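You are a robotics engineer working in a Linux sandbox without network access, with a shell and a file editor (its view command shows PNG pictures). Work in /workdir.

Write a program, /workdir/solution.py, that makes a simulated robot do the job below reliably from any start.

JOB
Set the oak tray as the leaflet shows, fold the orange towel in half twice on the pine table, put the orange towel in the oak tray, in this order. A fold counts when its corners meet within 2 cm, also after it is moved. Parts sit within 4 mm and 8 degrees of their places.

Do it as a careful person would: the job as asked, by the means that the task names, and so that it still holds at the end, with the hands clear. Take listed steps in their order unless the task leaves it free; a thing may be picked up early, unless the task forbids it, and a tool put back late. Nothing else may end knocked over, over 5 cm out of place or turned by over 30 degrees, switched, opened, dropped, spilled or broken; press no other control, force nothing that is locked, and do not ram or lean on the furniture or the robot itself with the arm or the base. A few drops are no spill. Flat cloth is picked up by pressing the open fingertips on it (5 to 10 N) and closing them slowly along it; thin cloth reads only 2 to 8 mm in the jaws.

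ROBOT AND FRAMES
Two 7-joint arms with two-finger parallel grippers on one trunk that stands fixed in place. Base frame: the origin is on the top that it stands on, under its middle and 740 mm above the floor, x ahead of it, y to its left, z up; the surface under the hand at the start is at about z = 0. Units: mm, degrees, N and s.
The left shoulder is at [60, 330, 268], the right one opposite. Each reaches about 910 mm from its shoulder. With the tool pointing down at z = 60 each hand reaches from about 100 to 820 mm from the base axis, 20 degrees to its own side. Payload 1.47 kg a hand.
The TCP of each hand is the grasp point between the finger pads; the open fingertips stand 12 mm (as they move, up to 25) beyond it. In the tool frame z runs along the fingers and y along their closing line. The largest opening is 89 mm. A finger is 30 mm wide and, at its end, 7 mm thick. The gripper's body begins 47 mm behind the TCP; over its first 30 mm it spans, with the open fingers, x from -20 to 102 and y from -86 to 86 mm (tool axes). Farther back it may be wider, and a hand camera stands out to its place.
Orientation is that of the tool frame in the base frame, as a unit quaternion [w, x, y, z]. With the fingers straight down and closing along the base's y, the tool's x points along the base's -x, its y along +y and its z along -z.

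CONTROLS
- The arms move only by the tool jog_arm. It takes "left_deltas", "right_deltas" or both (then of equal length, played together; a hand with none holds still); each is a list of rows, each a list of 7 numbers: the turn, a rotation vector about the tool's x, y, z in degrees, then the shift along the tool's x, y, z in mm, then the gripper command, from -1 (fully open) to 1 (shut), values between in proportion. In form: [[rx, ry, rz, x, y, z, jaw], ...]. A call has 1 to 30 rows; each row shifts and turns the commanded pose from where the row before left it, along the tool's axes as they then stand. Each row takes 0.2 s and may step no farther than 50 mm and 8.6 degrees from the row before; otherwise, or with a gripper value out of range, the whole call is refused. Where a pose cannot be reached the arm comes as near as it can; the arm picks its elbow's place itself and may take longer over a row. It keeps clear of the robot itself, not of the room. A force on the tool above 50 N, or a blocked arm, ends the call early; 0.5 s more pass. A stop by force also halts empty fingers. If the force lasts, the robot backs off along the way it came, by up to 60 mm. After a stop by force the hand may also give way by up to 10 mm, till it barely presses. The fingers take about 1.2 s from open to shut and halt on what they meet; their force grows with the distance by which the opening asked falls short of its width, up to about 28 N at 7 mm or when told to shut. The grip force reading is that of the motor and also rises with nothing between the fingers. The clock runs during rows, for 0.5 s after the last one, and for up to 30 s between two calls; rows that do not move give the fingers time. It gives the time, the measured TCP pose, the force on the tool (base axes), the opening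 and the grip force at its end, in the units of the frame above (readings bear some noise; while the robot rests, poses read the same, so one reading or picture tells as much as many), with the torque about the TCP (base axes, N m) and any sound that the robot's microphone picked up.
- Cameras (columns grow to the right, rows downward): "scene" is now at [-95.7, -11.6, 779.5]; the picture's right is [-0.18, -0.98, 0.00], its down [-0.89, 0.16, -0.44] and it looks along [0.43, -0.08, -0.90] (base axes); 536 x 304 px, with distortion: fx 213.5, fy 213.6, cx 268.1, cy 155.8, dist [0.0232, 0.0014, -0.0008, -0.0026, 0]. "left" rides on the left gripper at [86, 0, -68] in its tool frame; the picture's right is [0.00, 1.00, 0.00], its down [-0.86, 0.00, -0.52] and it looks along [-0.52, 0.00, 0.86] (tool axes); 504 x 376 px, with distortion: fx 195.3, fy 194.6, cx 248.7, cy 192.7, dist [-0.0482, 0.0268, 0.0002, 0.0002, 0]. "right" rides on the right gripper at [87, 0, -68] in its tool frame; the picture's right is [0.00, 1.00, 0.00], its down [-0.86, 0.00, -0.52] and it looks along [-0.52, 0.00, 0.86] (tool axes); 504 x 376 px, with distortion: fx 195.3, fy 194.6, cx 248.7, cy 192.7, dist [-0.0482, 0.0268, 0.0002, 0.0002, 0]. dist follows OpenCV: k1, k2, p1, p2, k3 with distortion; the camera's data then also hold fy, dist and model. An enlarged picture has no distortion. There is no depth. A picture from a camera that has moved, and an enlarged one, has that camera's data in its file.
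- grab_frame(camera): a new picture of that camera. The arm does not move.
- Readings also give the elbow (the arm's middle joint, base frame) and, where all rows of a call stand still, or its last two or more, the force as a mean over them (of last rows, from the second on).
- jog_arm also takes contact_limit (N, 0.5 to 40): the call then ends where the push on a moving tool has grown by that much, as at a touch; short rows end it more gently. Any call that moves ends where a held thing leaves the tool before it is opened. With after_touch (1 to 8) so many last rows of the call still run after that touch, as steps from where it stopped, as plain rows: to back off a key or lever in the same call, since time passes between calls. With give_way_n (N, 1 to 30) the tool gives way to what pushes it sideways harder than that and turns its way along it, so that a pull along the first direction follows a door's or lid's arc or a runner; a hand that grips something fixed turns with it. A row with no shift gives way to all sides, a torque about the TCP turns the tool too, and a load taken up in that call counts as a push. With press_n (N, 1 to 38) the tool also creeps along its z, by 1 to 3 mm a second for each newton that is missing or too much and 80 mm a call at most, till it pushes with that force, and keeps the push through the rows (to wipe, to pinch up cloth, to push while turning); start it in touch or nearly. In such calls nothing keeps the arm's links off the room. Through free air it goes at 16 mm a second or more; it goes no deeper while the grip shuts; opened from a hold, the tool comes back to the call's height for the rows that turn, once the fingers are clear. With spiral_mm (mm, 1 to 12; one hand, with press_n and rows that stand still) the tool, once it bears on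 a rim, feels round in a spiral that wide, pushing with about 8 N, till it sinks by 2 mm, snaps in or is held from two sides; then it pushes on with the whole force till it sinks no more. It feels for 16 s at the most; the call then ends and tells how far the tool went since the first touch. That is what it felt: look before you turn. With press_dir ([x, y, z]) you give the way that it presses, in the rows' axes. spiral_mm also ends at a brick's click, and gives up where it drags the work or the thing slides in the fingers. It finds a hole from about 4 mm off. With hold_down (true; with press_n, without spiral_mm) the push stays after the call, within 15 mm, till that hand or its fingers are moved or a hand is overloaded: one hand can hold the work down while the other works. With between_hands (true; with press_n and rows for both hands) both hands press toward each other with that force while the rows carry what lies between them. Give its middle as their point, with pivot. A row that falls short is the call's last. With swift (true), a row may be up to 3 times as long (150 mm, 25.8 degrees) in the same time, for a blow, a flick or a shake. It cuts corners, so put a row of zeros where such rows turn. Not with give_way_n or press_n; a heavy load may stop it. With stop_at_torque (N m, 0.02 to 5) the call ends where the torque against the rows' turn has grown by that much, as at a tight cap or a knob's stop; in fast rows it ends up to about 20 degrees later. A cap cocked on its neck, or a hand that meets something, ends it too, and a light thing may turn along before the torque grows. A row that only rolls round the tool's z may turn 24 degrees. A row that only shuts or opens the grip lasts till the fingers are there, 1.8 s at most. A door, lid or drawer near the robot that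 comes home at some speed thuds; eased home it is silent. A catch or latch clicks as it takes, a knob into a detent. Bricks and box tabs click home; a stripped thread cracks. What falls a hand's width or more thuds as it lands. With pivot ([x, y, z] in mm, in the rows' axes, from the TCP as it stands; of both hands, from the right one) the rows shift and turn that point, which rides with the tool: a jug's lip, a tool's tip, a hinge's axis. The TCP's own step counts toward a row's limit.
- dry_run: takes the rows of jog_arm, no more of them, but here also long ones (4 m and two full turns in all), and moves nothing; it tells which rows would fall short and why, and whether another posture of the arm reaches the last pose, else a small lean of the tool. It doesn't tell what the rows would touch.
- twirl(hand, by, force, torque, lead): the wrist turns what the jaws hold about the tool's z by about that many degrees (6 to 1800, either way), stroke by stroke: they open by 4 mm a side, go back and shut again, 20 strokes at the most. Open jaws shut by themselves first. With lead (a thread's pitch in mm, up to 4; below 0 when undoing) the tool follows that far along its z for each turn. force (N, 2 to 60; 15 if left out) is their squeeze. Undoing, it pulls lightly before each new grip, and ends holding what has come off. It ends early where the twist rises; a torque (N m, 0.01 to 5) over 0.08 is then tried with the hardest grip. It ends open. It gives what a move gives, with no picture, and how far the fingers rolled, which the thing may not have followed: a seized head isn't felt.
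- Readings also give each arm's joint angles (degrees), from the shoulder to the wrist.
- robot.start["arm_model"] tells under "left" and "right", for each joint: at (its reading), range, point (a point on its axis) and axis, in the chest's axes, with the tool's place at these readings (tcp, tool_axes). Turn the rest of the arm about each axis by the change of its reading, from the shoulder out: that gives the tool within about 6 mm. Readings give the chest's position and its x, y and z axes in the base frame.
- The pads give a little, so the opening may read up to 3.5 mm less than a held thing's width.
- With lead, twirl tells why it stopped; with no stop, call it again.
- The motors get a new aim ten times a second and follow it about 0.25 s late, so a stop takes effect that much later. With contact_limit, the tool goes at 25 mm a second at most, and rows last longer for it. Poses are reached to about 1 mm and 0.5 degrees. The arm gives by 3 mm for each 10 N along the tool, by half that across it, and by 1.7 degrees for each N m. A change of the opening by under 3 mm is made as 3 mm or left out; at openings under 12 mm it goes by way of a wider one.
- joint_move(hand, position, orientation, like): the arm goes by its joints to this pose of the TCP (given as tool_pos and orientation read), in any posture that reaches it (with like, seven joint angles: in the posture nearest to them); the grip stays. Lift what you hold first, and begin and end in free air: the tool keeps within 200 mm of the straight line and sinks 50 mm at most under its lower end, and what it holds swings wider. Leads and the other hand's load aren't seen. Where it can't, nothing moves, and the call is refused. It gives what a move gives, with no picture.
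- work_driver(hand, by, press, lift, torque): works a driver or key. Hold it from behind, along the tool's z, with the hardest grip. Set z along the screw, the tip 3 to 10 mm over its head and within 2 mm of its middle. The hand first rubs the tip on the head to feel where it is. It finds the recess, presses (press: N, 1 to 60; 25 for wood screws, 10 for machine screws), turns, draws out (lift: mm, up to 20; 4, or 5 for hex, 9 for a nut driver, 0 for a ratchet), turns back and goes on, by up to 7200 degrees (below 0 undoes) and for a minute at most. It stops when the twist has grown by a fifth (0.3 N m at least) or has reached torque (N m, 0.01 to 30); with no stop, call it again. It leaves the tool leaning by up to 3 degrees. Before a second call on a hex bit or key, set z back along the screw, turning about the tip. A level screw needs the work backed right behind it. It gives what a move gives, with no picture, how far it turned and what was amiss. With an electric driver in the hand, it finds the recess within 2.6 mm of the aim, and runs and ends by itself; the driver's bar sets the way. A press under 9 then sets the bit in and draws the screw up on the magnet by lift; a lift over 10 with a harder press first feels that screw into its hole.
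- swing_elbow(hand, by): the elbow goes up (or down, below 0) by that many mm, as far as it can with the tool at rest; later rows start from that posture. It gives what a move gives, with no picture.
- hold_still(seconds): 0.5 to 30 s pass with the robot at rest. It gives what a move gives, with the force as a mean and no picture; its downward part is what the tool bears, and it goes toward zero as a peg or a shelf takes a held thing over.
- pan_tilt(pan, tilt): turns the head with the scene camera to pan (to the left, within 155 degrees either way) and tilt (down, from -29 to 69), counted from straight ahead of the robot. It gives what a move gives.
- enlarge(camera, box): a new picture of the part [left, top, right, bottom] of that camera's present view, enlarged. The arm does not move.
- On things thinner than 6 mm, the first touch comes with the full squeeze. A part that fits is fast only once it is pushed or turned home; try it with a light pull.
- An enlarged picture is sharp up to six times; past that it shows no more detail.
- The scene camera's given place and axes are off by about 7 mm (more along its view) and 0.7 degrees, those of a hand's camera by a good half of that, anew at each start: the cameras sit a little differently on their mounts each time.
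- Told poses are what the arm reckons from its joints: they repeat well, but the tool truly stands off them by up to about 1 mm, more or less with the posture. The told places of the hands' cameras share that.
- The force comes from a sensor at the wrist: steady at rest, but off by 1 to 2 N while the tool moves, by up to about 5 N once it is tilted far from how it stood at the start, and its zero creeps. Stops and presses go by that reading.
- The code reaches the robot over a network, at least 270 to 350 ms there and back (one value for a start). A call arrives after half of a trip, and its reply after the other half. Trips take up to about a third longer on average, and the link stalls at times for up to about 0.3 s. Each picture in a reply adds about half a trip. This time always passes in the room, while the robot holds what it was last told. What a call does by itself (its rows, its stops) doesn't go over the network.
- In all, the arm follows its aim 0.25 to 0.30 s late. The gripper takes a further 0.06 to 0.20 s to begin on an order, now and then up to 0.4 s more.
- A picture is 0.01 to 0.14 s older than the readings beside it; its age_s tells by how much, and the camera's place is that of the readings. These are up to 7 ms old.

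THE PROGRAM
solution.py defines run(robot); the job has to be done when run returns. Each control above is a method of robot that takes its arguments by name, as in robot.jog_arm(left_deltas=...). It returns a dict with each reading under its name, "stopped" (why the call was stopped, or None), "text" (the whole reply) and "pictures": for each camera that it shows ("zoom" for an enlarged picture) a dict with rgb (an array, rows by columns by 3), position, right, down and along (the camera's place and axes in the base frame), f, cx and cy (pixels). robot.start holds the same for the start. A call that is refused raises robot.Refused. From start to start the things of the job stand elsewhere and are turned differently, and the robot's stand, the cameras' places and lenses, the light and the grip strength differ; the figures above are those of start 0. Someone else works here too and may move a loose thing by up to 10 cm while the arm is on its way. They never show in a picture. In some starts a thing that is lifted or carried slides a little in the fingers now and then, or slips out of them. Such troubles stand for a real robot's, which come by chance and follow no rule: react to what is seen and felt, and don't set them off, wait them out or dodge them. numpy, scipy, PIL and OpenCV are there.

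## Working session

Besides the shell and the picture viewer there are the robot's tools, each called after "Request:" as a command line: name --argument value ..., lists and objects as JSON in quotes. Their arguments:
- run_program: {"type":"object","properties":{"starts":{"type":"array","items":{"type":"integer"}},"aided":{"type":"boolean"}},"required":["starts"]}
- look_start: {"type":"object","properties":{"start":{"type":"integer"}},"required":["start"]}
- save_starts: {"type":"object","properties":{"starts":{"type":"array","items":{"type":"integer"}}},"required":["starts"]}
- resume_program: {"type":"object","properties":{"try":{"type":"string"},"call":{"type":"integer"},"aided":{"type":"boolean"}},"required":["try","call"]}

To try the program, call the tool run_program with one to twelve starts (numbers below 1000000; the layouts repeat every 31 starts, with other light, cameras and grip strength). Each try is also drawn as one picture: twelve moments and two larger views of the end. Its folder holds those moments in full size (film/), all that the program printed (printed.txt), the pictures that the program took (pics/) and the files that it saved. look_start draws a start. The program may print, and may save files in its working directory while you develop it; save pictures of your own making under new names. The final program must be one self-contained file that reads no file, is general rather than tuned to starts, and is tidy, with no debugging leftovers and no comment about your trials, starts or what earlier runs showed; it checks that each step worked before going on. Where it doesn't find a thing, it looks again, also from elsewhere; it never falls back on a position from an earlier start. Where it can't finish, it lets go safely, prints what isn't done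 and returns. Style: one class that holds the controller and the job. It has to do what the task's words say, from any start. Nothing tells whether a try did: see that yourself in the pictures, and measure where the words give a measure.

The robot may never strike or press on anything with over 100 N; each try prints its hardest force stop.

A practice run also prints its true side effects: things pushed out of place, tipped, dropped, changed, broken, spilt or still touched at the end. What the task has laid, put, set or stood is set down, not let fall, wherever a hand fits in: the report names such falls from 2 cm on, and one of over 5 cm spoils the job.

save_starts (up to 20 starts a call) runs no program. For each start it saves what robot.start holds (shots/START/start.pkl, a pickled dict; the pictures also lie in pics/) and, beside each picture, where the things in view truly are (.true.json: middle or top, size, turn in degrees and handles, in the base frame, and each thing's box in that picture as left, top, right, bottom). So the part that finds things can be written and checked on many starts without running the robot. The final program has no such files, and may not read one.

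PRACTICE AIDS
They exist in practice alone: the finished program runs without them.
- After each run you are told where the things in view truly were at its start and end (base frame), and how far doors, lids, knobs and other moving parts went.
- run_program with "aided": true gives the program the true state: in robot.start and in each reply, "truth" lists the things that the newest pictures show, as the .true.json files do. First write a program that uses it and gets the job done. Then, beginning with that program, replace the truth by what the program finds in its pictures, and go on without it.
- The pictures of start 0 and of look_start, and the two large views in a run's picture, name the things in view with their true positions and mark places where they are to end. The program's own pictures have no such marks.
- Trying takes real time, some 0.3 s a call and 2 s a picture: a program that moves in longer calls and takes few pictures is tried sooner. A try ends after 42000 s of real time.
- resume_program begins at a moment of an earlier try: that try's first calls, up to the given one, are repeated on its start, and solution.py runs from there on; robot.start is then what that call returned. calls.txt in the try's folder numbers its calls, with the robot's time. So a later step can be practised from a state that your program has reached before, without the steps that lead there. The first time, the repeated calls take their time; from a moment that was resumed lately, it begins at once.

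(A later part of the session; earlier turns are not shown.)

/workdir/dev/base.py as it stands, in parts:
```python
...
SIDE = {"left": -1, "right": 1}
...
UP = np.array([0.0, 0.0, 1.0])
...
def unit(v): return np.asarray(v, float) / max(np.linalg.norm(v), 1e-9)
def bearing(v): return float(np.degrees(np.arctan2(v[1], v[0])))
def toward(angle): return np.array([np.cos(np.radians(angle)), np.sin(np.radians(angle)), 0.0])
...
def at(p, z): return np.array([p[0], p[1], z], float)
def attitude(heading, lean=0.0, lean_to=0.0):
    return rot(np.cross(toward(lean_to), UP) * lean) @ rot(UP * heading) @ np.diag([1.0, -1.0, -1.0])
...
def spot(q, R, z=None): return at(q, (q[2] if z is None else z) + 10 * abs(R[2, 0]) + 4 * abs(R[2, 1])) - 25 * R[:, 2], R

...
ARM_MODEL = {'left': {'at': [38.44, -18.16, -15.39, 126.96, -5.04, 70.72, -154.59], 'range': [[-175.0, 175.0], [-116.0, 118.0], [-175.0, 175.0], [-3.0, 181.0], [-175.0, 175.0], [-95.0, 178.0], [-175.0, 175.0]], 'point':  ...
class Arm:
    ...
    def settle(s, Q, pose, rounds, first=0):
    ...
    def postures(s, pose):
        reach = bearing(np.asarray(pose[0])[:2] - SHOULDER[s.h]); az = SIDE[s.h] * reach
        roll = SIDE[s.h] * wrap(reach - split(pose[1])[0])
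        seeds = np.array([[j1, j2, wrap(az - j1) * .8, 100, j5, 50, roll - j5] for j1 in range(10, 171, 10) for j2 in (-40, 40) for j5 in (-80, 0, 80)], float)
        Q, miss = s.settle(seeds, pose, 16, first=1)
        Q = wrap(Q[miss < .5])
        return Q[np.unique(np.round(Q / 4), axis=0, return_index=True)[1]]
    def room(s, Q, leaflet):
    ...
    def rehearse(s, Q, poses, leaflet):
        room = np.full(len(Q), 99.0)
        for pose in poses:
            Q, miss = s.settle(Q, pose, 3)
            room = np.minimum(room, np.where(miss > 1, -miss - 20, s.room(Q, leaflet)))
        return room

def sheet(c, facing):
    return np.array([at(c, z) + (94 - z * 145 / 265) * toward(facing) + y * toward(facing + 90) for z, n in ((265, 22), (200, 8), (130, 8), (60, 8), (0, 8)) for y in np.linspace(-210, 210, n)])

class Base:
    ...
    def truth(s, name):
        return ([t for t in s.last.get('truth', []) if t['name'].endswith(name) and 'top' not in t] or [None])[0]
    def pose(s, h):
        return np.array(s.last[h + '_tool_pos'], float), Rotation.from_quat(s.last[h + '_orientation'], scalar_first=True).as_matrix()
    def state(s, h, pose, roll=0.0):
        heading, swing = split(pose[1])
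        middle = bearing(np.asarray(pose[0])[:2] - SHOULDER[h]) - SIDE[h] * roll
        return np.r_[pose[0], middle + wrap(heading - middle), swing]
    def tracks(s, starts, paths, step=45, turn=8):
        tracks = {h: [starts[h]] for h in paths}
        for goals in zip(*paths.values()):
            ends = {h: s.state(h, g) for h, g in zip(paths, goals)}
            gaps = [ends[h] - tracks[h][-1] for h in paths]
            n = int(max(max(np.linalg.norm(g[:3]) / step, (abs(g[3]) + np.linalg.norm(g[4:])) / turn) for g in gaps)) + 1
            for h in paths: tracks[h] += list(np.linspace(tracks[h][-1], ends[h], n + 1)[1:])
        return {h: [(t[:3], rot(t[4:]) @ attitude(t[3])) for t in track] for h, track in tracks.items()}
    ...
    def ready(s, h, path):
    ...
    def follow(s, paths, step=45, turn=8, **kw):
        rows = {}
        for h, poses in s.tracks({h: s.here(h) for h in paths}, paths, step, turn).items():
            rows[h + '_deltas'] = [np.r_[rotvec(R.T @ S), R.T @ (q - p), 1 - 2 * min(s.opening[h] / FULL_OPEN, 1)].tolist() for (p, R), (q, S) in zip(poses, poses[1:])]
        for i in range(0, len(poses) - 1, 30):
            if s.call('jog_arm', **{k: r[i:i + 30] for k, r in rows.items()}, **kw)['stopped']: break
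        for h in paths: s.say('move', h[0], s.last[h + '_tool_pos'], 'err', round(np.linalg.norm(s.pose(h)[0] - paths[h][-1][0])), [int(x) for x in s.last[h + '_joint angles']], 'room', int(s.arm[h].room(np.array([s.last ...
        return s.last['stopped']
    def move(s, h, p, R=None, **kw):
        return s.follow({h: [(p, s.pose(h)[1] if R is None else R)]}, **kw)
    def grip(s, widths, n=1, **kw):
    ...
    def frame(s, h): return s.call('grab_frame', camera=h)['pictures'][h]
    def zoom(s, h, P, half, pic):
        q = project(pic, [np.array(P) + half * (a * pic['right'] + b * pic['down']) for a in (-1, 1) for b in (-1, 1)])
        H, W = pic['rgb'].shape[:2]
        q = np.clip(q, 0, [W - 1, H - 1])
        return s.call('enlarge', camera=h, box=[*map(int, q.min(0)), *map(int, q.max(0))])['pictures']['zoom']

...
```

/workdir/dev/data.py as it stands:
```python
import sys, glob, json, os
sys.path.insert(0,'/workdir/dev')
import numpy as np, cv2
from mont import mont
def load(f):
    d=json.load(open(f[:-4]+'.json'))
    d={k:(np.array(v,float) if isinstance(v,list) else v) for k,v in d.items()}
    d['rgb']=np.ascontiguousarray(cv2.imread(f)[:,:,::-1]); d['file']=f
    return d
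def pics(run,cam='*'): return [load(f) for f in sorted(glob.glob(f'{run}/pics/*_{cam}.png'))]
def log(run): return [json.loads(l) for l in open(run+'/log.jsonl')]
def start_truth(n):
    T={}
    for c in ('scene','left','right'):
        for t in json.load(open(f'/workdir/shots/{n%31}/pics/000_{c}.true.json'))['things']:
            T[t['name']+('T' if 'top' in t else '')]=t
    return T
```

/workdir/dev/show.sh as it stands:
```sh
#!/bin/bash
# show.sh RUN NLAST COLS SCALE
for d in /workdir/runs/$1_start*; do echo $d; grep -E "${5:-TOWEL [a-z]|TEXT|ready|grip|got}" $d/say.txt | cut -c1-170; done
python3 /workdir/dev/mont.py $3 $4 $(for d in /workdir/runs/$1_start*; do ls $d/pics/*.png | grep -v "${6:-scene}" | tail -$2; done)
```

View /workdir/start0/pics/000_scene.png

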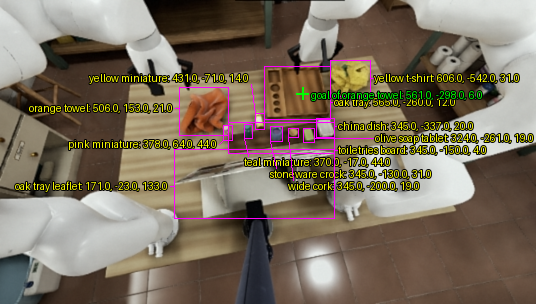

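View /workdir/tmp/v.png

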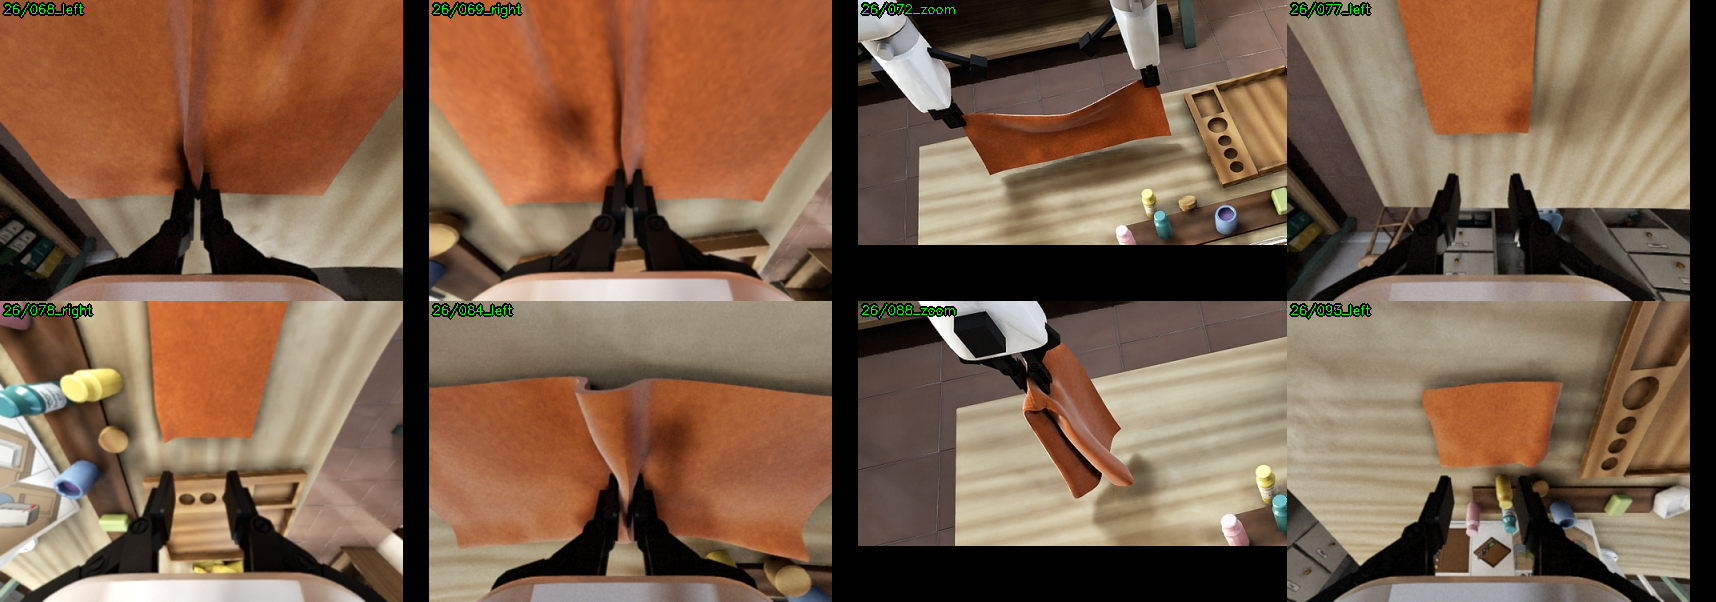

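```bash
cd /workdir && cat runs/025_start26/say.txt | cut -c1-200; python3 -c "
import json
for t in json.load(open('shots/0/pics/000_scene.true.json'))['things']: print(t)"; cat dev/mont.py dev/var.sh
```

```text
85.8 TOWEL start [[435,-53,5],[488,343,3],[757,307,2],[710,-75,8]] 0.99 top 8.0 d [399,271,384,275,483,473]
89.9 move l [621.5,312.3,113] err 2 [20,26,-21,103,12,52,-103] room 41 [-0.3,-0.2,0.2] 60.4
91.3 move l [621.3,314.5,25.4] err 2 [19,35,-19,106,16,41,-106] room 33 [-0.2,0.5,2.6] 60.4
93.4 move r [574.7,-51.8,115.6] err 1 [35,28,-8,97,5,54,-57] room 34 [0.1,0.2,-0.1] 60.4
95.0 move r [573.9,-51,25.4] err 2 [34,37,-6,99,6,43,-57] room 25 [-0.3,-0.3,3.7] 60.8
97.8 grip left 0 4.3 17.5 [621.8,313.5,28.9] [-0.7,-1,7.3]
97.8 grip right 0 5.2 18.4 [575.2,-50,28.6] [-1,0.5,7.7]
97.8 TOWEL pinched [[464,-58,5],[516,338,3],[735,313,3],[685,-82,9]] 0.86 top 21.0 d [399,220,398,222,459,452]
101.4 move l [599.9,312.1,185.6] err 4 [23,17,-24,103,7,61,-93] room 51 [-0.2,-0.6,-0.5] 4.3
101.4 move r [598.7,-61.4,184.3] err 6 [30,27,-5,86,2,65,-64] room 32 [0.2,-0.1,-0.5] 4.8
101.4 TOWEL lifted [[562,-77,46],[566,315,43],[611,318,39],[606,-77,45]] 0.15 top 176.0 d [392,45,395,44,398,394]
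106.2 move l [472.3,310.6,33] err 3 [27,11,-23,141,10,27,-95] room 39 [0.9,-0.4,4.3] 4.8
106.2 move r [472,-59.5,35.1] err 5 [37,21,-4,123,2,34,-58] room 41 [1.5,-0.1,4.8] 5.2
106.2 TOWEL laid [[579,-77,3],[583,318,3],[592,319,6],[590,-76,13]] 0.5 top 27.0 d [395,9,395,14,396,394]
109.1 grip left 40 39.6 0.0 [473.3,310.6,35.5] [-0.4,0.1,-0.1]
109.1 grip right 40 40.0 0.0 [472,-58.7,37.2] [0.3,0,0]
109.1 TOWEL open [[585,-75,3],[588,315,3],[597,316,6],[596,-73,13]] 0.5 top 26.0 d [390,9,389,15,391,388]
110.8 move l [522.5,310.2,150] err 6 [27,4,-25,125,2,49,-89] room 55 [0.1,-0.3,0.2] 39.6
110.8 move r [521.4,-60.2,150.8] err 7 [34,17,-4,108,1,55,-61] room 42 [0.3,0.1,-0.1] 40.0
110.8 TOWEL fold1 [[585,-75,3],[589,315,3],[598,316,5],[597,-72,13]] 0.5 top 32.0 d [390,9,388,15,391,387]
113.9 move r [500,-300.1,199.6] err 0 [20,-15,-18,143,5,32,-63] room 33 [0.2,0.7,-0.2] 40.0
117.2 move l [526.5,121.9,115.2] err 1 [46,17,-23,116,8,48,17] room 64 [-0.2,0.2,-0.3] 75.6
119.6 move l [528,120.8,24.5] err 3 [42,27,-19,119,15,35,12] room 62 [0.3,-0.2,4.3] 75.6
123.3 grip left 0 10.8 25.3 [531,119.3,30.9] [-0.8,-0.9,15]
123.3 TOWEL pinched [[584,-53,3],[591,290,3],[600,291,6],[595,-51,13]] 0.43 top 40.0 d [343,9,342,15,344,341]
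127.7 move l [518.3,250.7,231.6] err 9 [37,0,-27,116,0,64,10] room 64 [-0.3,0.3,-0.4] 10.3
127.7 TOWEL lifted [[568,259,34],[577,264,31],[584,281,36],[577,223,40]] 0.09 top 237.0 d [10,19,58,37,27,41]
133.7 move l [521.6,-50.3,39.4] err 5 [53,39,-16,95,14,47,30] room 59 [-0.3,2.5,6.6] 10.3
133.7 TOWEL laid [[574,111,3],[582,119,5],[584,127,8],[590,86,3]] 0.25 top 44.0 d [11,8,41,29,19,34]
136.2 grip left 50 50.4 0.1 [522,-51.2,40.6] [-0.4,-0.5,0.9]
136.2 TOWEL open [[578,121,3],[585,129,5],[588,137,7],[593,95,3]] 0.26 top 40.0 d [10,8,42,30,19,34]
138.0 move l [537.3,41.2,189.3] err 6 [49,19,-21,99,8,62,25] room 74 [-0.5,0,-0.4] 50.4
138.0 TOWEL fold2 [[578,121,3],[585,129,5],[588,137,7],[593,95,3]] 0.26 top 43.0 d [10,8,42,30,19,34]
{'name': 'oak tray', 'centre': [565.0, -260.0, 12.0], 'size': [270.0, 280.0, 24.0], 'yaw': 83.0, 'tilt': 0, 'foot_top_z': [0.0, 24.0], 'box': [264, 66, 330, 119]}
{'name': 'teal miniature', 'centre': [370.0, -17.0, 44.0], 'size': [29.0, 29.0, 72.0], 'yaw': 36.0, 'tilt': 0, 'foot_top_z': [8.0, 80.0], 'box': [244, 124, 252, 138]}
{'name': 'pink miniature', 'centre': [378.0, 64.0, 44.0], 'size': [29.0, 29.0, 72.0], 'yaw': -166.0, 'tilt': 0, 'foot_top_z': [8.0, 80.0], 'box': [223, 125, 232, 140]}
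{'name': 'yellow miniature', 'centre': [431.0, -71.0, 14.0], 'size': [29.0, 29.0, 72.0], 'yaw': -89.0, 'tilt': 90, 'foot_top_z': [-5.0, 34.0], 'box': [255, 113, 264, 129]}
{'name': 'stoneware crock', 'centre': [345.0, -130.0, 31.0], 'size': [46.0, 46.0, 46.0], 'yaw': 90.0, 'tilt': 0, 'foot_top_z': [8.0, 54.0], 'box': [270, 126, 282, 141]}
{'name': 'wide cork', 'centre': [345.0, -200.0, 19.0], 'size': [38.0, 38.0, 21.0], 'yaw': 90.0, 'tilt': 0, 'foot_top_z': [8.0, 29.0], 'box': [288, 128, 298, 137]}
{'name': 'china dish', 'centre': [345.0, -337.0, 20.0], 'size': [54.0, 76.0, 24.0], 'yaw': 90.0, 'tilt': 0, 'foot_top_z': [8.0, 32.0], 'box': [316, 118, 334, 137]}
{'name': 'olive soap tablet', 'centre': [324.0, -261.0, 19.0], 'size': [34.0, 56.0, 22.0], 'yaw': 90.0, 'tilt': 0, 'foot_top_z': [8.0, 30.0], 'box': [303, 128, 314, 142]}
{'name': 'orange towel', 'centre': [506.0, 153.0, 21.0], 'corners': [[596.0, 208.0, 31.0], [440.0, 258.0, 19.0], [418.0, 74.0, 13.0], [632.0, 74.0, 5.0]], 'top_z': 90.0, 'own_corners': [[477.0, 216.0, 2.0], [418.0, 74.0, 13.0], [604.0, 133.0, 3.0], [480.0, 223.0, 53.0]], 'lies_open': 0.3, 'box': [179, 87, 228, 135]}
{'name': 'pine table', 'top': [340.0, -110.0, 0.0], 'size': [1180.0, 780.0], 'yaw': -90.0}
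{'name': 'oak tray', 'top': [561.0, -298.0, 6.0], 'size': [176.0, 262.0], 'yaw': 83.0}
{'name': 'toiletries board', 'centre': [345.0, -150.0, 4.0], 'size': [440.0, 85.0, 8.0], 'yaw': 90.0, 'tilt': 0, 'foot_top_z': [0.0, 8.0], 'box': [228, 122, 334, 153]}
{'name': 'oak tray leaflet', 'centre': [171.0, -23.0, 133.0], 'size': [420.0, 193.0, 265.0], 'yaw': 92.0, 'tilt': 0, 'foot_top_z': [0.0, 265.0], 'box': [174, 149, 334, 218]}
{'name': 'yellow t-shirt', 'centre': [606.0, -542.0, 31.0], 'corners': [[699.0, -493.0, 1.0], [508.0, -465.0, 18.0], [517.0, -563.0, 74.0], [677.0, -646.0, 2.0]], 'top_z': 100.0, 'own_corners': [[574.0, -553.0, 9.0], [600.0, -560.0, 1.0], [664.0, -628.0, 1.0], [579.0, -442.0, 2.0]], 'lies_open': 0.22, 'neck': [649.0, -525.0, 2.0], 'box': [330, 60, 370, 96]}
import sys, cv2, numpy as np
def mont(ims, cols, scale=1.0, labels=None):
    ims=[cv2.imread(i) if isinstance(i,str) else i for i in ims]
    ims=[cv2.cvtColor(i,cv2.COLOR_GRAY2BGR) if i.ndim==2 else i for i in ims]
    ims=[cv2.resize(i,None,fx=scale,fy=scale,interpolation=cv2.INTER_AREA if scale<1 else cv2.INTER_CUBIC) for i in ims]
    h=max(i.shape[0] for i in ims); w=max(i.shape[1] for i in ims)
    rows=(len(ims)+cols-1)//cols
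    out=np.zeros((rows*h,cols*w,3),np.uint8)
    for k,i in enumerate(ims):
        y,x=k//cols*h,k%cols*w
        out[y:y+i.shape[0],x:x+i.shape[1]]=i
        if labels: 
            cv2.putText(out,str(labels[k]),(x+3,y+13),0,.42,(0,0,0),3); cv2.putText(out,str(labels[k]),(x+3,y+13),0,.42,(0,255,0),1)
    return out
if __name__=='__main__':
    fs=sys.argv[3:]
    cv2.imwrite('/workdir/tmp/v.png',mont(fs,int(sys.argv[1]),float(sys.argv[2]),[f.split('start')[-1].replace('/pics','').replace('.png','') for f in fs]))
#!/bin/bash
(cat /workdir/dev/base.py; echo "VAR = $2"; cat /workdir/dev/$1.py) > /workdir/solution.py
```

```bash
cd /workdir && sed -n '44,70p' runs/025_start26/calls.txt | cut -c1-80; python3 -c "
import sys; sys.path.insert(0,'dev')
from data import *
for n in range(31):
    T=start_truth(n); print(n,T['oak tray']['centre'][:2],T['oak tray']['yaw'],end=' | ')
"
```

```text
44 85.8 s grab_frame
45 86.3 s grab_frame
46 89.9 s jog_arm
47 91.3 s jog_arm
48 93.4 s jog_arm
49 95.0 s jog_arm
50 97.8 s jog_arm
51 98.2 s grab_frame
52 98.7 s grab_frame
53 101.4 s jog_arm
54 101.7 s grab_frame
55 102.2 s enlarge
56 106.2 s jog_arm
57 109.1 s jog_arm
58 110.8 s jog_arm
59 111.1 s grab_frame
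60 111.6 s grab_frame
61 113.9 s jog_arm
62 117.2 s jog_arm
63 119.6 s jog_arm
64 123.3 s jog_arm
65 123.7 s grab_frame
66 127.7 s jog_arm
67 128.0 s grab_frame
68 128.5 s enlarge
69 133.7 s jog_arm
70 136.2 s jog_arm
0 [565.0, -260.0] 83.0 | 1 [559.0, -214.0] -173.0 | 2 [577.0, -214.0] 90.0 | 3 [600.0, -250.0] 178.0 | 4 [577.0, -181.0] 89.0 | 5 [569.0, -144.0] 89.0 | 6 [581.0, -158.0] 90.0 | 7 [557.0, -189.0] 88.0 | 8 [574.0, -160.0] 80.0 | 9 [572.0, -242.0] 175.0 | 10 [554.0, -209.0] 89.0 | 11 [563.0, -187.0] 91.0 | 12 [573.0, -149.0] 89.0 | 13 [568.0, -219.0] 94.0 | 14 [565.0, -174.0] 97.0 | 15 [569.0, -211.0] 84.0 | 16 [582.0, -255.0] 91.0 | 17 [571.0, -120.0] 91.0 | 18 [556.0, -136.0] 94.0 | 19 [577.0, -134.0] 91.0 | 20 [570.0, -185.0] 86.0 | 21 [560.0, -164.0] 87.0 | 22 [562.0, -158.0] -91.0 | 23 [565.0, -260.0] -83.0 | 24 [575.0, -161.0] 88.0 | 25 [573.0, -186.0] 91.0 | 26 [572.0, -280.0] 94.0 | 27 [592.0, -159.0] -94.0 | 28 [573.0, -180.0] 90.0 | 29 [552.0, -166.0] -2.0 | 30 [576.0, -195.0] 89.0 | 
```

```bash
cd /workdir && cat > dev/e4.py <<'EOF'
def run(robot):
    s = Base(robot)
    def corners(tag=''): return np.array(s.T(tag)['own_corners'])
    def view(p, r): s.zoom('scene', p, r, s.frame('scene'))
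    k = corners('start'); s.frame('scene'); tray = s.truth('oak tray'); y0 = tray['centre'][1] + 200
    h = 'left'; A, B = at((k[1] + k[2]) / 2, 0), at((k[0] + k[3]) / 2, 0)
    u = unit(B - A); v = np.cross(UP, u); R = attitude(bearing(v)); q = (A + B) / 2 - VAR[0] * v
    s.opening[h] = VAR[1]
    s.ready(h, [spot(q, R, 90), spot(q, R, 3), spot(q, R, 220), spot(q + 200 * u, R, 20)])
    s.move(h, *spot(q, R, -3), step=30)
    s.grip({h: 0}); k = corners('pinched'); s.frame('left')
    R = attitude(0)
    s.follow({h: [spot(q, R, 220), spot([550, y0 + 370, 210], R)]}, step=25); s.T('lifted'); view([520, y0 + 370, 110], 170)
    s.follow({h: [spot([550, y0 + y, z], R) for y, z in ((360, 190), (280, 165), (220, 135), (100, 50), (60, 18), (30, 10))]}, step=20); s.T('laid')
    hold = s.pose(h)[0]
    s.grip({h: 50}); s.T('open')
    s.follow({h: [spot([550, y0 + 25, 60], R), spot([540, y0 + 120, 170], R)]}); s.T('fold2'); s.frame('left')
    s.move(h, [520, y0 + 400, 250])
    h = 'right'; R = attitude(0); q = at(hold, 0)
    c = at(tray['centre'], 0) - 38 * toward(tray['yaw']); way = toward(tray['yaw'] + 90)
    if way @ [-1, -1, 0] < 0: way = -way
    S = attitude(bearing(way) + 90); c = c + (69 - VAR[0]) * S[:, 0]
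    lay = [spot(c + d * way, S, z) for d, z in ((-150, 290), (-150, 205), (-100, 170), (-30, 125), (50, 50), (80, 24), (100, 16))]
    s.opening[h] = 60
    s.ready(h, [spot(q, R, 90), spot(q, R, 0), spot(q, R, 300)] + lay); s.frame(h)
    s.move(h, *spot(q, R, VAR[2]), step=30); s.frame(h)
    s.grip({h: 0}); s.T('regrasp')
    s.follow({h: [spot(q + [0, 60, 0], R, 120), spot(q + [0, 60, 0], R, 300), lay[0]]}, step=25); s.T('carried'); view(lay[0][0] - 120 * UP, 170)
    s.follow({h: lay[1:]}, step=20); s.T('in')
    s.grip({h: 50}); s.follow({h: [spot(c + 100 * way, S, 80), spot(c, S, 170)]}); s.T('end'); s.frame(h)
EOF
dev/var.sh e4 "(35,70,6)"
```

```text
(no output)
```

Request:
resume_program --try "025_start26" --call 61 --aided true

```text
start 26: the program ran to its end; ended at 168 s after 25 calls; force stops 0; side effects: none; picture: runs/026_start26/film.png
truly, at the start (base frame, mm): oak tray middle [572.0, -280.0, 12.0], turned 94.0 degrees; teal miniature middle [345.0, -9.0, 44.0], turned 90.0 degrees; pink miniature middle [334.0, 67.0, 44.0], turned -172.0 degrees; yellow miniature middle [408.0, 4.0, 36.0], turned -87.0 degrees; stoneware crock middle [328.0, -136.0, 31.0], turned -160.0 degrees; wide cork middle [397.0, -72.0, 15.0], turned 176.0 degrees; china dish middle [357.0, -378.0, 19.0], turned 119.0 degrees; olive soap tablet middle [345.0, -264.0, 19.0], turned 90.0 degrees; orange towel middle [610.0, 153.0, 20.0], its own corners [[618.0, 221.0, 3.0], [491.0, 137.0, 12.0], [665.0, 87.0, 3.0], [683.0, 190.0, 4.0]], 31% lying open; pine table top [340.0, -110.0, 0.0], turned -90.0 degrees; oak tray top [575.0, -318.0, 6.0], turned 94.0 degrees; toiletries board middle [345.0, -150.0, 4.0], turned 90.0 degrees; oak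 tray leaflet middle [175.0, -27.0, 133.0], turned 91.0 degrees
truly, at the end (base frame, mm): oak tray middle [572.0, -280.0, 12.0], turned 94.0 degrees; teal miniature middle [345.0, -9.0, 44.0], turned 90.0 degrees; pink miniature middle [334.0, 67.0, 44.0], turned -172.0 degrees; yellow miniature middle [408.0, 4.0, 36.0], turned -87.0 degrees; stoneware crock middle [328.0, -136.0, 31.0], turned -160.0 degrees; wide cork middle [397.0, -72.0, 15.0], turned 176.0 degrees; china dish middle [357.0, -378.0, 19.0], turned 119.0 degrees; olive soap tablet middle [345.0, -264.0, 19.0], turned 90.0 degrees; orange towel middle [545.0, -340.0, 19.0], its own corners [[648.0, -382.0, 10.0], [649.0, -390.0, 14.0], [652.0, -400.0, 20.0], [622.0, -398.0, 9.0]], 26% lying open; pine table top [340.0, -110.0, 0.0], turned -90.0 degrees; oak tray top [575.0, -318.0, 6.0], turned 94.0 degrees; yellow t-shirt middle [606.0, -542.0, 31.0], its own corners (two of the hem, then the upper outer ends) [[574.0, -553.0, 9.0], [600.0, -560.0, 1.0], [664.0, -628.0, 1.0], [579.0, -442.0, 2.0]], the middle of its top edge [649.0, -525.0, 2.0], 22% lying open; toiletries board middle [345.0, -150.0, 4.0], turned 90.0 degrees
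```

```bash
cd /workdir && dev/show.sh 026 8 4 0.8
```

```text
/workdir/runs/026_start26
113.9 TOWEL start [[585,-75,3],[589,315,3],[598,316,5],[597,-72,13]] 0.5 top 32.0 d [390,9,388,15,391,387]
122.8 grip left 0 10.0 26.1 [561.5,116.9,31.6] [-0.1,-2.4,14.6]
122.8 TOWEL pinched [[597,-49,3],[603,281,3],[613,281,6],[609,-46,13]] 0.43 top 44.0 d [330,10,327,15,330,327]
127.3 TOWEL lifted [[584,307,34],[594,310,33],[614,328,48],[595,274,38]] 0.08 top 235.0 d [10,30,58,35,39,36]
133.7 TOWEL laid [[592,109,3],[599,117,6],[616,112,7],[607,86,3]] 0.24 top 48.0 d [11,17,27,27,24,32]
136.7 grip left 50 49.9 0.1 [553.7,-50.9,43] [-0.2,-0.3,0.1]
136.7 TOWEL open [[587,121,3],[593,128,5],[611,125,6],[604,97,3]] 0.27 top 34.0 d [9,18,29,29,24,32]
138.7 TOWEL fold2 [[587,121,3],[593,128,5],[611,125,6],[604,97,3]] 0.27 top 34.0 d [9,18,29,29,24,32]
141.4 ready right direct -36 best -34 [20,26,11,102,-6,52,34]
149.6 grip right 0 15.1 28.0 [555.4,-45.8,37.4] [1.2,1.9,8.1]
149.6 TOWEL regrasp [[594,102,4],[600,108,7],[618,103,8],[609,78,3]] 0.24 top 46.0 d [9,18,27,28,24,31]
156.3 TEXT jog_arm ['right hand out of reach,approached as far as the arm can: row 29 (row 29: the arm is stretched; short by 24.0 mm and 5.0 degrees)','the right upper a
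156.3 TOWEL carried [[744,-369,134],[748,-372,139],[765,-385,148],[704,-374,144]] 0.08 top 317.0 d [7,23,62,41,29,44]
162.8 TEXT jog_arm ['the right upper arm leant on something,up to 10 N']
162.8 TOWEL in [[637,-389,10],[636,-397,15],[639,-407,27],[609,-403,9]] 0.24 top 53.0 d [9,15,35,31,24,28]
165.4 grip right 50 49.6 0.0 [481.6,-359.5,47.5] [0,0,0.3]
167.3 TOWEL end [[648,-382,10],[649,-390,14],[652,-400,20],[622,-398,9]] 0.26 top 42.0 d [9,12,32,30,20,28]
```

View /workdir/tmp/v.png

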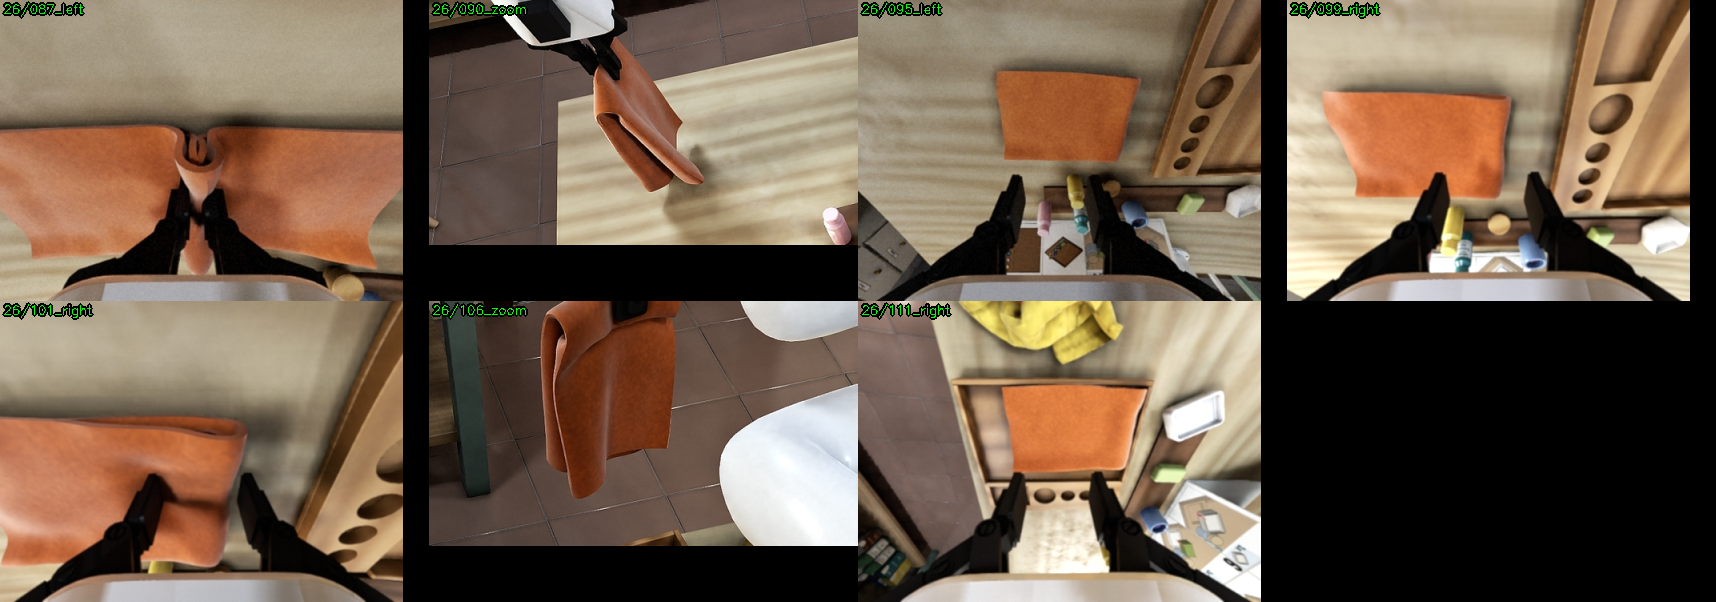

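```bash
cd /workdir
cat > dev/e4.py <<'EOF'
def run(robot):
    s = Base(robot)
    def corners(tag=''): return np.array(s.T(tag)['own_corners'])
    def view(p, r): s.zoom('scene', p, r, s.frame('scene'))
    k = corners('start'); s.frame('scene'); tray = s.truth('oak tray'); y0 = tray['centre'][1] + 200
    h = 'left'; A, B = at((k[1] + k[2]) / 2, 0), at((k[0] + k[3]) / 2, 0)
    u = unit(B - A); v = np.cross(UP, u); R = attitude(bearing(v)); q = (A + B) / 2 - VAR[0] * v
    s.opening[h] = VAR[1]
    s.ready(h, [spot(q, R, 90), spot(q, R, 3), spot(q, R, 220), spot(q + 200 * u, R, 20)])
    s.move(h, *spot(q, R, -3), step=30)
    s.grip({h: 0}); k = corners('pinched'); s.frame('left')
    R = attitude(0); L = attitude(0, 30, 90)
    s.follow({h: [spot(q, R, 220), spot([550, 550, 220], R), spot([550, 530, 25], L)]}, step=30); s.T('lifted'); view([520, 500, 0], 170)
    s.follow({h: [spot([550, 440, 15], L), spot([550, y0 + 30, 10], L)]}, step=20); s.T('laid')
    s.grip({h: 35}); s.T('open')
    s.follow({h: [spot([550, y0 + 10, 60], L), spot([540, y0 + 120, 170], R)]}); k = corners('fold2'); s.frame('left')
    s.move(h, [520, y0 + 450, 250])
    h = 'right'; R = attitude(90); q = at(k.mean(0) + [-65, -85, 0], 0)
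    c = at(tray['centre'], 0) - 38 * toward(tray['yaw'])
    S = attitude(tray['yaw'] - 90)
    s.opening[h] = 88
    s.ready(h, [spot(q, R, 90), spot(q, R, 0), spot(q, R, 180), spot(c, S, 180), spot(c, S, 10)]); s.frame(h)
    s.move(h, *spot(q, R, VAR[2]), step=30); s.frame(h)
    s.grip({h: 0}, n=8, press_n=7); s.T('regrasp'); z = s.pose(h)[0][2]
    s.follow({h: [spot(q, R, 180), spot(c, S, 180)]}, step=25); s.T('carried'); view(at(c, 150), 170)
    s.move(h, at(c, z + 6), step=20); s.T('in')
    s.grip({h: 88}, n=8); s.follow({h: [spot(c, S, 170)]}); s.T('end'); s.frame(h)
EOF
dev/var.sh e4 "(50,65,-3)"
```

```text
(no output)
```

Request:
resume_program --try "025_start26" --call 61 --aided true

```text
start 26: the program ran to its end; ended at 174 s after 25 calls; force stops 0; side effects: none; picture: runs/027_start26/film.png
truly, at the start (base frame, mm): oak tray middle [572.0, -280.0, 12.0], turned 94.0 degrees; teal miniature middle [345.0, -9.0, 44.0], turned 90.0 degrees; pink miniature middle [334.0, 67.0, 44.0], turned -172.0 degrees; yellow miniature middle [408.0, 4.0, 36.0], turned -87.0 degrees; stoneware crock middle [328.0, -136.0, 31.0], turned -160.0 degrees; wide cork middle [397.0, -72.0, 15.0], turned 176.0 degrees; china dish middle [357.0, -378.0, 19.0], turned 119.0 degrees; olive soap tablet middle [345.0, -264.0, 19.0], turned 90.0 degrees; orange towel middle [610.0, 153.0, 20.0], its own corners [[618.0, 221.0, 3.0], [491.0, 137.0, 12.0], [665.0, 87.0, 3.0], [683.0, 190.0, 4.0]], 31% lying open; pine table top [340.0, -110.0, 0.0], turned -90.0 degrees; oak tray top [575.0, -318.0, 6.0], turned 94.0 degrees; toiletries board middle [345.0, -150.0, 4.0], turned 90.0 degrees; oak tray leaflet middle [175.0, -27.0, 133.0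], turned 91.0 degrees
truly, at the end (base frame, mm): oak tray middle [572.0, -280.0, 12.0], turned 94.0 degrees; teal miniature middle [345.0, -9.0, 44.0], turned 90.0 degrees; pink miniature middle [334.0, 67.0, 44.0], turned -172.0 degrees; yellow miniature middle [408.0, 4.0, 36.0], turned -87.0 degrees; stoneware crock middle [328.0, -136.0, 31.0], turned -160.0 degrees; wide cork middle [397.0, -72.0, 15.0], turned 176.0 degrees; china dish middle [357.0, -378.0, 19.0], turned 119.0 degrees; olive soap tablet middle [345.0, -264.0, 19.0], turned 90.0 degrees; orange towel middle [568.0, -323.0, 27.0], its own corners [[664.0, -358.0, 9.0], [672.0, -353.0, 12.0], [660.0, -367.0, 14.0], [646.0, -311.0, 9.0]], 21% lying open; pine table top [340.0, -110.0, 0.0], turned -90.0 degrees; oak tray top [575.0, -318.0, 6.0], turned 94.0 degrees; yellow t-shirt middle [606.0, -542.0, 31.0], its own corners (two of the hem, then the upper outer ends) [[574.0, -553.0, 9.0], [600.0, -560.0, 1.0], [664.0, -628.0, 1.0], [579.0, -442.0, 2.0]], the middle of its top edge [649.0, -525.0, 2.0], 22% lying open; toiletries board middle [345.0, -150.0, 4.0], turned 90.0 degrees
```

```bash
cd /workdir && dev/show.sh 027 8 4 0.7
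```

```text
/workdir/runs/027_start26
113.9 TOWEL start [[585,-75,3],[589,315,3],[598,316,5],[597,-72,13]] 0.5 top 32.0 d [390,9,388,15,391,387]
122.2 grip left 0 10.8 28.0 [546.7,117.9,31] [-0.3,-0.5,13.8]
122.2 TOWEL pinched [[593,-52,3],[598,285,3],[607,286,6],[604,-49,13]] 0.43 top 42.0 d [337,9,335,15,338,334]
129.6 TOWEL lifted [[598,537,-150],[594,542,-152],[608,561,-138],[586,497,-151]] 0.08 top 44.0 d [6,27,68,41,28,45]
137.4 TOWEL laid [[606,113,9],[601,122,11],[612,121,18],[606,116,3]] 0.25 top 36.0 d [10,13,16,6,13,11]
139.8 grip left 35 35.5 0.1 [546.3,-64.4,36.3] [-0.2,1,0.6]
139.8 TOWEL open [[606,109,9],[601,118,11],[612,117,18],[606,112,3]] 0.25 top 33.0 d [10,13,16,6,13,11]
142.5 TEXT jog_arm ['left hand out of reach,approached as far as the arm can: row 2 (row 2: the arm would meet the other arm; short by 25.0 mm and 0.0 degrees)','the left
142.5 TOWEL fold2 [[606,109,9],[601,118,11],[612,117,18],[606,112,3]] 0.25 top 37.0 d [10,13,16,6,13,11]
157.4 grip right 0 18.8 28.0 [542.2,30.2,41.4] [-0.6,-1.2,8.3]
157.4 TOWEL regrasp [[589,105,8],[586,114,10],[602,96,15],[589,107,3]] 0.19 top 52.0 d [9,24,20,5,17,10]
162.6 TOWEL carried [[654,-327,135],[663,-332,148],[652,-339,149],[643,-308,116]] 0.15 top 211.0 d [16,13,46,29,18,44]
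165.9 TOWEL in [[659,-348,9],[666,-344,12],[654,-357,17],[645,-310,9]] 0.17 top 62.0 d [8,18,48,40,13,40]
171.5 grip right 88 88.3 0.1 [578.3,-317.7,56.3] [0.2,-0.1,-0.1]
173.2 TOWEL end [[664,-358,9],[672,-353,12],[660,-367,14],[646,-311,9]] 0.21 top 60.0 d [9,18,57,50,11,49]
```

View /workdir/tmp/v.png

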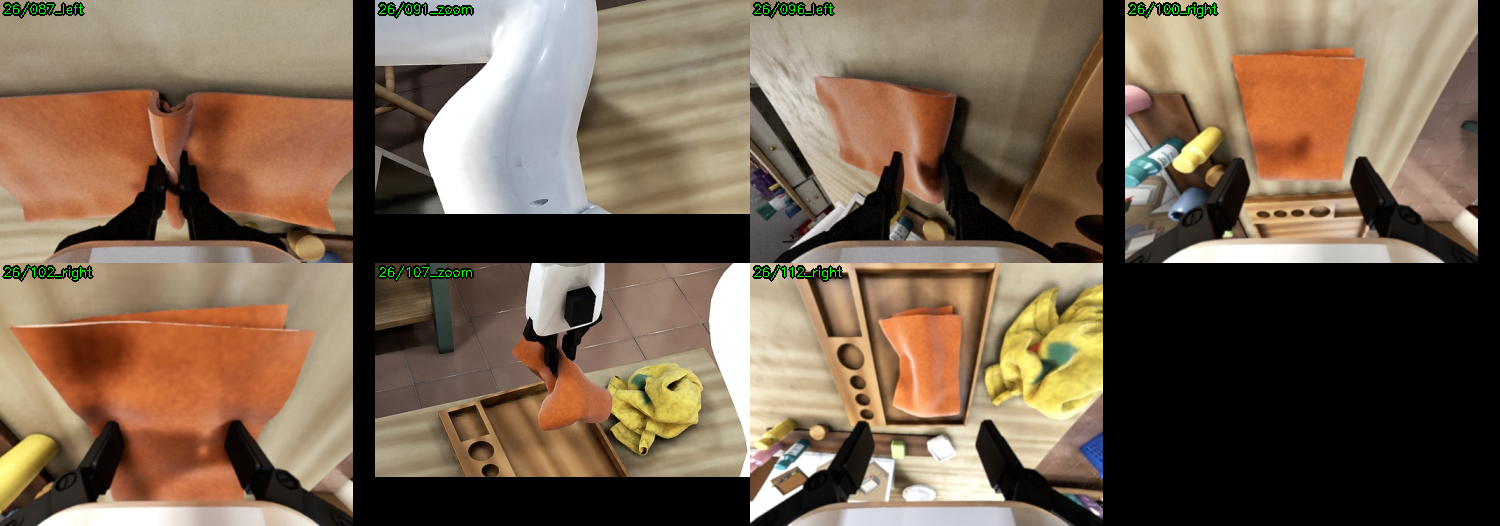

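```bash
cd /workdir
cat > tmp/r3.py <<'EOF'
import sys; sys.path.insert(0,'dev')
from base import *
B=Base.__new__(Base); arm={h:Arm(ARM_MODEL[h],h) for h in SIDE}
def best(h,path,L,verbose=False):
    try: Q=arm[h].postures(path[0])
    except Exception: return None
    if not len(Q): return None
    tr=B.tracks({h:B.state(h,path[0])},{h:path[1:]},50,12)[h]
    r=arm[h].rehearse(Q,tr,L); i=r.argmax()
    if verbose:
        q=Q[i:i+1]
        for p in tr:
            q,m=arm[h].settle(q,p,3); print(p[0].round(),q[0].round(),m.round(1),arm[h].room(q,L).round())
    return int(r[i]),int(Q[i,0]),int((r>8).sum())
if __name__=='__main__':
  for y0,yl in ((-80,-58),(-80,0),(0,-30),(80,0),(80,53)):
    L=sheet([175,yl],0); print(y0,yl)
    def draw(y,heading,top,to,end=430): return [spot([x,y,z],attitude(heading,lean,to)) for x,z,lean in ((560,top,25),(700,top-40,45),(770,top-140,45),(765,30,45),(690,16,45),(end,10,30))]
    V=lambda q,hd:[spot(q,attitude(hd),90),spot(q,attitude(hd),0),spot(q,attitude(hd),90)]
    side=attitude(80,75,80); c=np.array([520,y0+20,160]); Rr=attitude(70,30,25)
    print('  flat R',best('right',[(c-130*side[:,2],side),(c,side)]+[spot([x,y0,z],Rr) for x,z in ((500,270),(430,235),(670,25))]+draw(y0,45,330,20),L),
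      'L',best('left',V([505,y0+330,0],-12)+draw(y0+390,-45,330,0),L),
      'reflat R',best('right',V([450,y0,0],45)+draw(y0,45,330,20),L),
      'fold1 R',best('right',V([570,y0+12,0],90)+draw(y0+12,90,190,0,480),L),'L',best('left',V([570,y0+385,0],-90)+draw(y0+385,-90,190,0,480),L),
      'fold2',[best('left',V([570,y0+200,0],0)+draw(y0+70,hd,240,0,470),L) for hd in (90,-90)],
      'carry',[best('right',V([470,y0+70,0],hd)+draw(y0-200+dy,hd,300,0,470),L) for hd in (90,-90) for dy in (-38,38)])
EOF
python3 tmp/r3.py
```

```text
-80 -58
  flat R (-5, 20, 0) L (12, 70, 5) reflat R (14, 140, 1) fold1 R (0, 160, 0) L (8, 10, 1) fold2 [(22, 40, 2), (33, 40, 7)] carry [(7, 160, 0), (-1, 40, 0), (-10, 20, 0), (-1, 40, 0)]
-80 0
  flat R (7, 10, 0) L (12, 70, 1) reflat R (14, 140, 1) fold1 R (17, 30, 7) L (2, 10, 0) fold2 [(7, 40, 0), (11, 40, 4)] carry [(7, 160, 0), (15, 30, 4), (0, 20, 0), (15, 30, 4)]
0 -30
  flat R (4, 100, 0) L (26, 100, 3) reflat R (1, 60, 0) fold1 R (0, 30, 0) L (36, 110, 1) fold2 [(28, 40, 3), (30, 40, 8)] carry [(6, 40, 0), (9, 70, 3), (6, 40, 0), (9, 70, 3)]
80 0
  flat R (-21, 70, 0) L (15, 140, 5) reflat R (3, 50, 0) fold1 R (-4, 40, 0) L (18, 140, 3) fold2 [(20, 30, 4), (26, 120, 6)] carry [(20, 50, 5), (18, 50, 4), (20, 50, 3), (18, 60, 2)]
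80 53
  flat R (-8, 80, 0) L (15, 140, 5) reflat R (20, 50, 8) fold1 R (11, 10, 4) L (18, 140, 3) fold2 [(0, 130, 0), (26, 120, 1)] carry [(39, 30, 7), (36, 30, 6), (25, 50, 3), (27, 60, 2)]
```

```bash
cd /workdir && cat > tmp/r4.py <<'EOF'
import sys; sys.path.insert(0,'dev'); sys.path.insert(0,'tmp')
from r3 import *
from data import start_truth
LAY=[]
for n in range(31):
    T=start_truth(n); l=T['oak tray leaflet']; LAY.append((n,T['oak tray'],sheet(l['centre'],l['yaw']-90),l['centre'][:2]))
if __name__=='__main__':
  print([(n,int(t['centre'][1]+200),int(c[0]),int(c[1])) for n,t,L,c in LAY])
  for z in (40,100,200):
    for lean in (25,40,55):
      for to in (0,30):
        r=[]
        for n,t,L,c in LAY:
            Q=arm['right'].postures(spot([750,t['centre'][1]+205,z],attitude(90,lean,to)))
            r.append(int(arm['right'].room(Q,L).max()) if len(Q) else -99)
        print(z,lean,to,sorted(r)[:6],np.argsort(r)[:4],int(np.median(r)))
EOF
time python3 tmp/r4.py
```

```text
[(0, -60, 171, -23), (1, -14, 175, -18), (2, -14, 172, -58), (3, -50, 172, -55), (4, 19, 165, 21), (5, 56, 163, -8), (6, 42, 180, 36), (7, 11, 184, -50), (8, 40, 173, 7), (9, -42, 175, -29), (10, -9, 171, -7), (11, 13, 175, -21), (12, 51, 168, 2), (13, -19, 174, 40), (14, 26, 170, 20), (15, -11, 166, 16), (16, -55, 165, -34), (17, 80, 163, 31), (18, 64, 166, -14), (19, 66, 178, 40), (20, 15, 174, 16), (21, 36, 179, -20), (22, 42, 175, 23), (23, -60, 177, -3), (24, 39, 167, 13), (25, 14, 168, 41), (26, -80, 175, -27), (27, 41, 171, 21), (28, 20, 172, 38), (29, 34, 170, 20), (30, 5, 169, 53)]
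40 25 0 [-14, -11, -10, -6, -3, -3] [18 17  5  7] 7
40 25 30 [-7, -5, 0, 0, 1, 5] [18  5 17 21] 14
40 40 0 [-1, 0, 5, 5, 6, 8] [18  5  7  2] 15
40 40 30 [5, 5, 8, 11, 13, 15] [ 5 18 21 12] 22
40 55 0 [0, 1, 5, 6, 8, 9] [18  5  7 21] 17
40 55 30 [8, 15, 15, 15, 15, 15] [17  5  4  7] 16
100 25 0 [-6, -3, -2, -1, 0, 4] [18  5 17  2] 16
100 25 30 [0, 2, 5, 5, 9, 9] [18  5  7  2] 19
100 40 0 [5, 8, 8, 11, 15, 15] [ 2  7 18  5] 27
100 40 30 [11, 14, 15, 15, 18, 19] [18  5  7  2] 29
100 55 0 [9, 11, 13, 15, 15, 15] [ 7 18  5  3] 29
100 55 30 [15, 15, 15, 15, 17, 20] [ 5 11 21 18] 25
200 25 0 [-99, -9, -1, 2, 3, 6] [17 18  5 19] 21
200 25 30 [5, 5, 8, 9, 13, 15] [ 2 18  5  7] 27
200 40 0 [12, 15, 17, 19, 21, 23] [ 2  3  7 18] 41
200 40 30 [15, 20, 24, 25, 25, 27] [ 2  7 18  3] 45
200 55 0 [15, 15, 20, 22, 25, 28] [ 3  2  7 16] 46
200 55 30 [24, 25, 25, 26, 28, 29] [ 2  3  7 18] 39
real	0m15.935s
user	0m11.113s
sys	0m0.160s
```

```bash
cd /workdir && cat > tmp/r5.py <<'EOF'
from r4 import *
def draw(y,heading,top,to,end,endlean): return [spot([x,y,z],attitude(heading,lean,t)) for x,z,lean,t in ((620,top,35,to),(750,top-50,48,to),(752,60,48,to),(680,22,45,to),(end,10,endlean,0))]
V=lambda q,hd:[spot(q,attitude(hd),90),spot(q,attitude(hd),0),spot(q,attitude(hd),90)]
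def show(name,h,f):
    r=[(best(h,f(t['centre'][1]+205,t),L) or [-99])[0] for n,t,L,c in LAY]; print(name,sorted(r)[:7],np.argsort(r)[:5],int(np.median(r)),flush=True)
show('flatR',  'right',lambda y0,t:draw(y0,45,320,25,425,15))
show('reflatR',  'right',lambda y0,t:V([450,y0,0],45)+draw(y0,45,320,25,425,15))
show('fold1R', 'right',lambda y0,t:draw(y0+12,90,190,20,450,20))
show('fold1R+', 'right',lambda y0,t:V([560,y0+12,0],90)+draw(y0+12,90,190,20,450,20))
for hd in (90,-90):
  show('carry', 'right',lambda y0,t:draw(y0-205-38*np.sin(np.radians(t['yaw'])),hd,300,0,t['centre'][0]-95,30))
  show('carry+', 'right',lambda y0,t:V([480,y0+70,0],hd)+draw(y0-205-38*np.sin(np.radians(t['yaw'])),hd,300,0,t['centre'][0]-95,30))
EOF
cd tmp; time PYTHONPATH=../dev python3 r5.py
```

```text
Traceback (most recent call last):
  File "/workdir/tmp/r5.py", line 1, in <module>
    from r4 import *
  File "/workdir/tmp/r4.py", line 2, in <module>
    from r3 import *
  File "/workdir/tmp/r3.py", line 2, in <module>
    from base import *
  File "/workdir/dev/base.py", line 1, in <module>
    import numpy as np, cv2, pickle, os, time, json
ModuleNotFoundError: No module named 'cv2'

real	0m0.500s
user	0m0.238s
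sys	0m0.035s
```

```bash
cd /workdir; time python3 tmp/r5.py
```

```text
flatR [3, 4, 5, 9, 9, 13, 15] [ 7 18  5 11 21] 20
reflatR [-2, 0, 3, 4, 4, 5, 7] [ 2  3 16  7 18] 17
fold1R [2, 3, 5, 6, 9, 11, 12] [ 7 18  5  2 21] 21
fold1R+ [0, 3, 3, 5, 9, 10, 11] [ 2  7 18  5 21] 18
carry [27, 27, 27, 28, 29, 29, 29] [ 3  2 10  1 14] 31
carry+ [4, 8, 10, 11, 11, 13, 16] [ 2 26  0  7 16] 21
carry [11, 12, 13, 13, 16, 16, 17] [ 7 26  2  3 10] 20
carry+ [0, 2, 4, 5, 11, 13, 16] [16  3  2  0  7] 20
real	0m14.988s
user	0m13.132s
sys	0m0.107s
```

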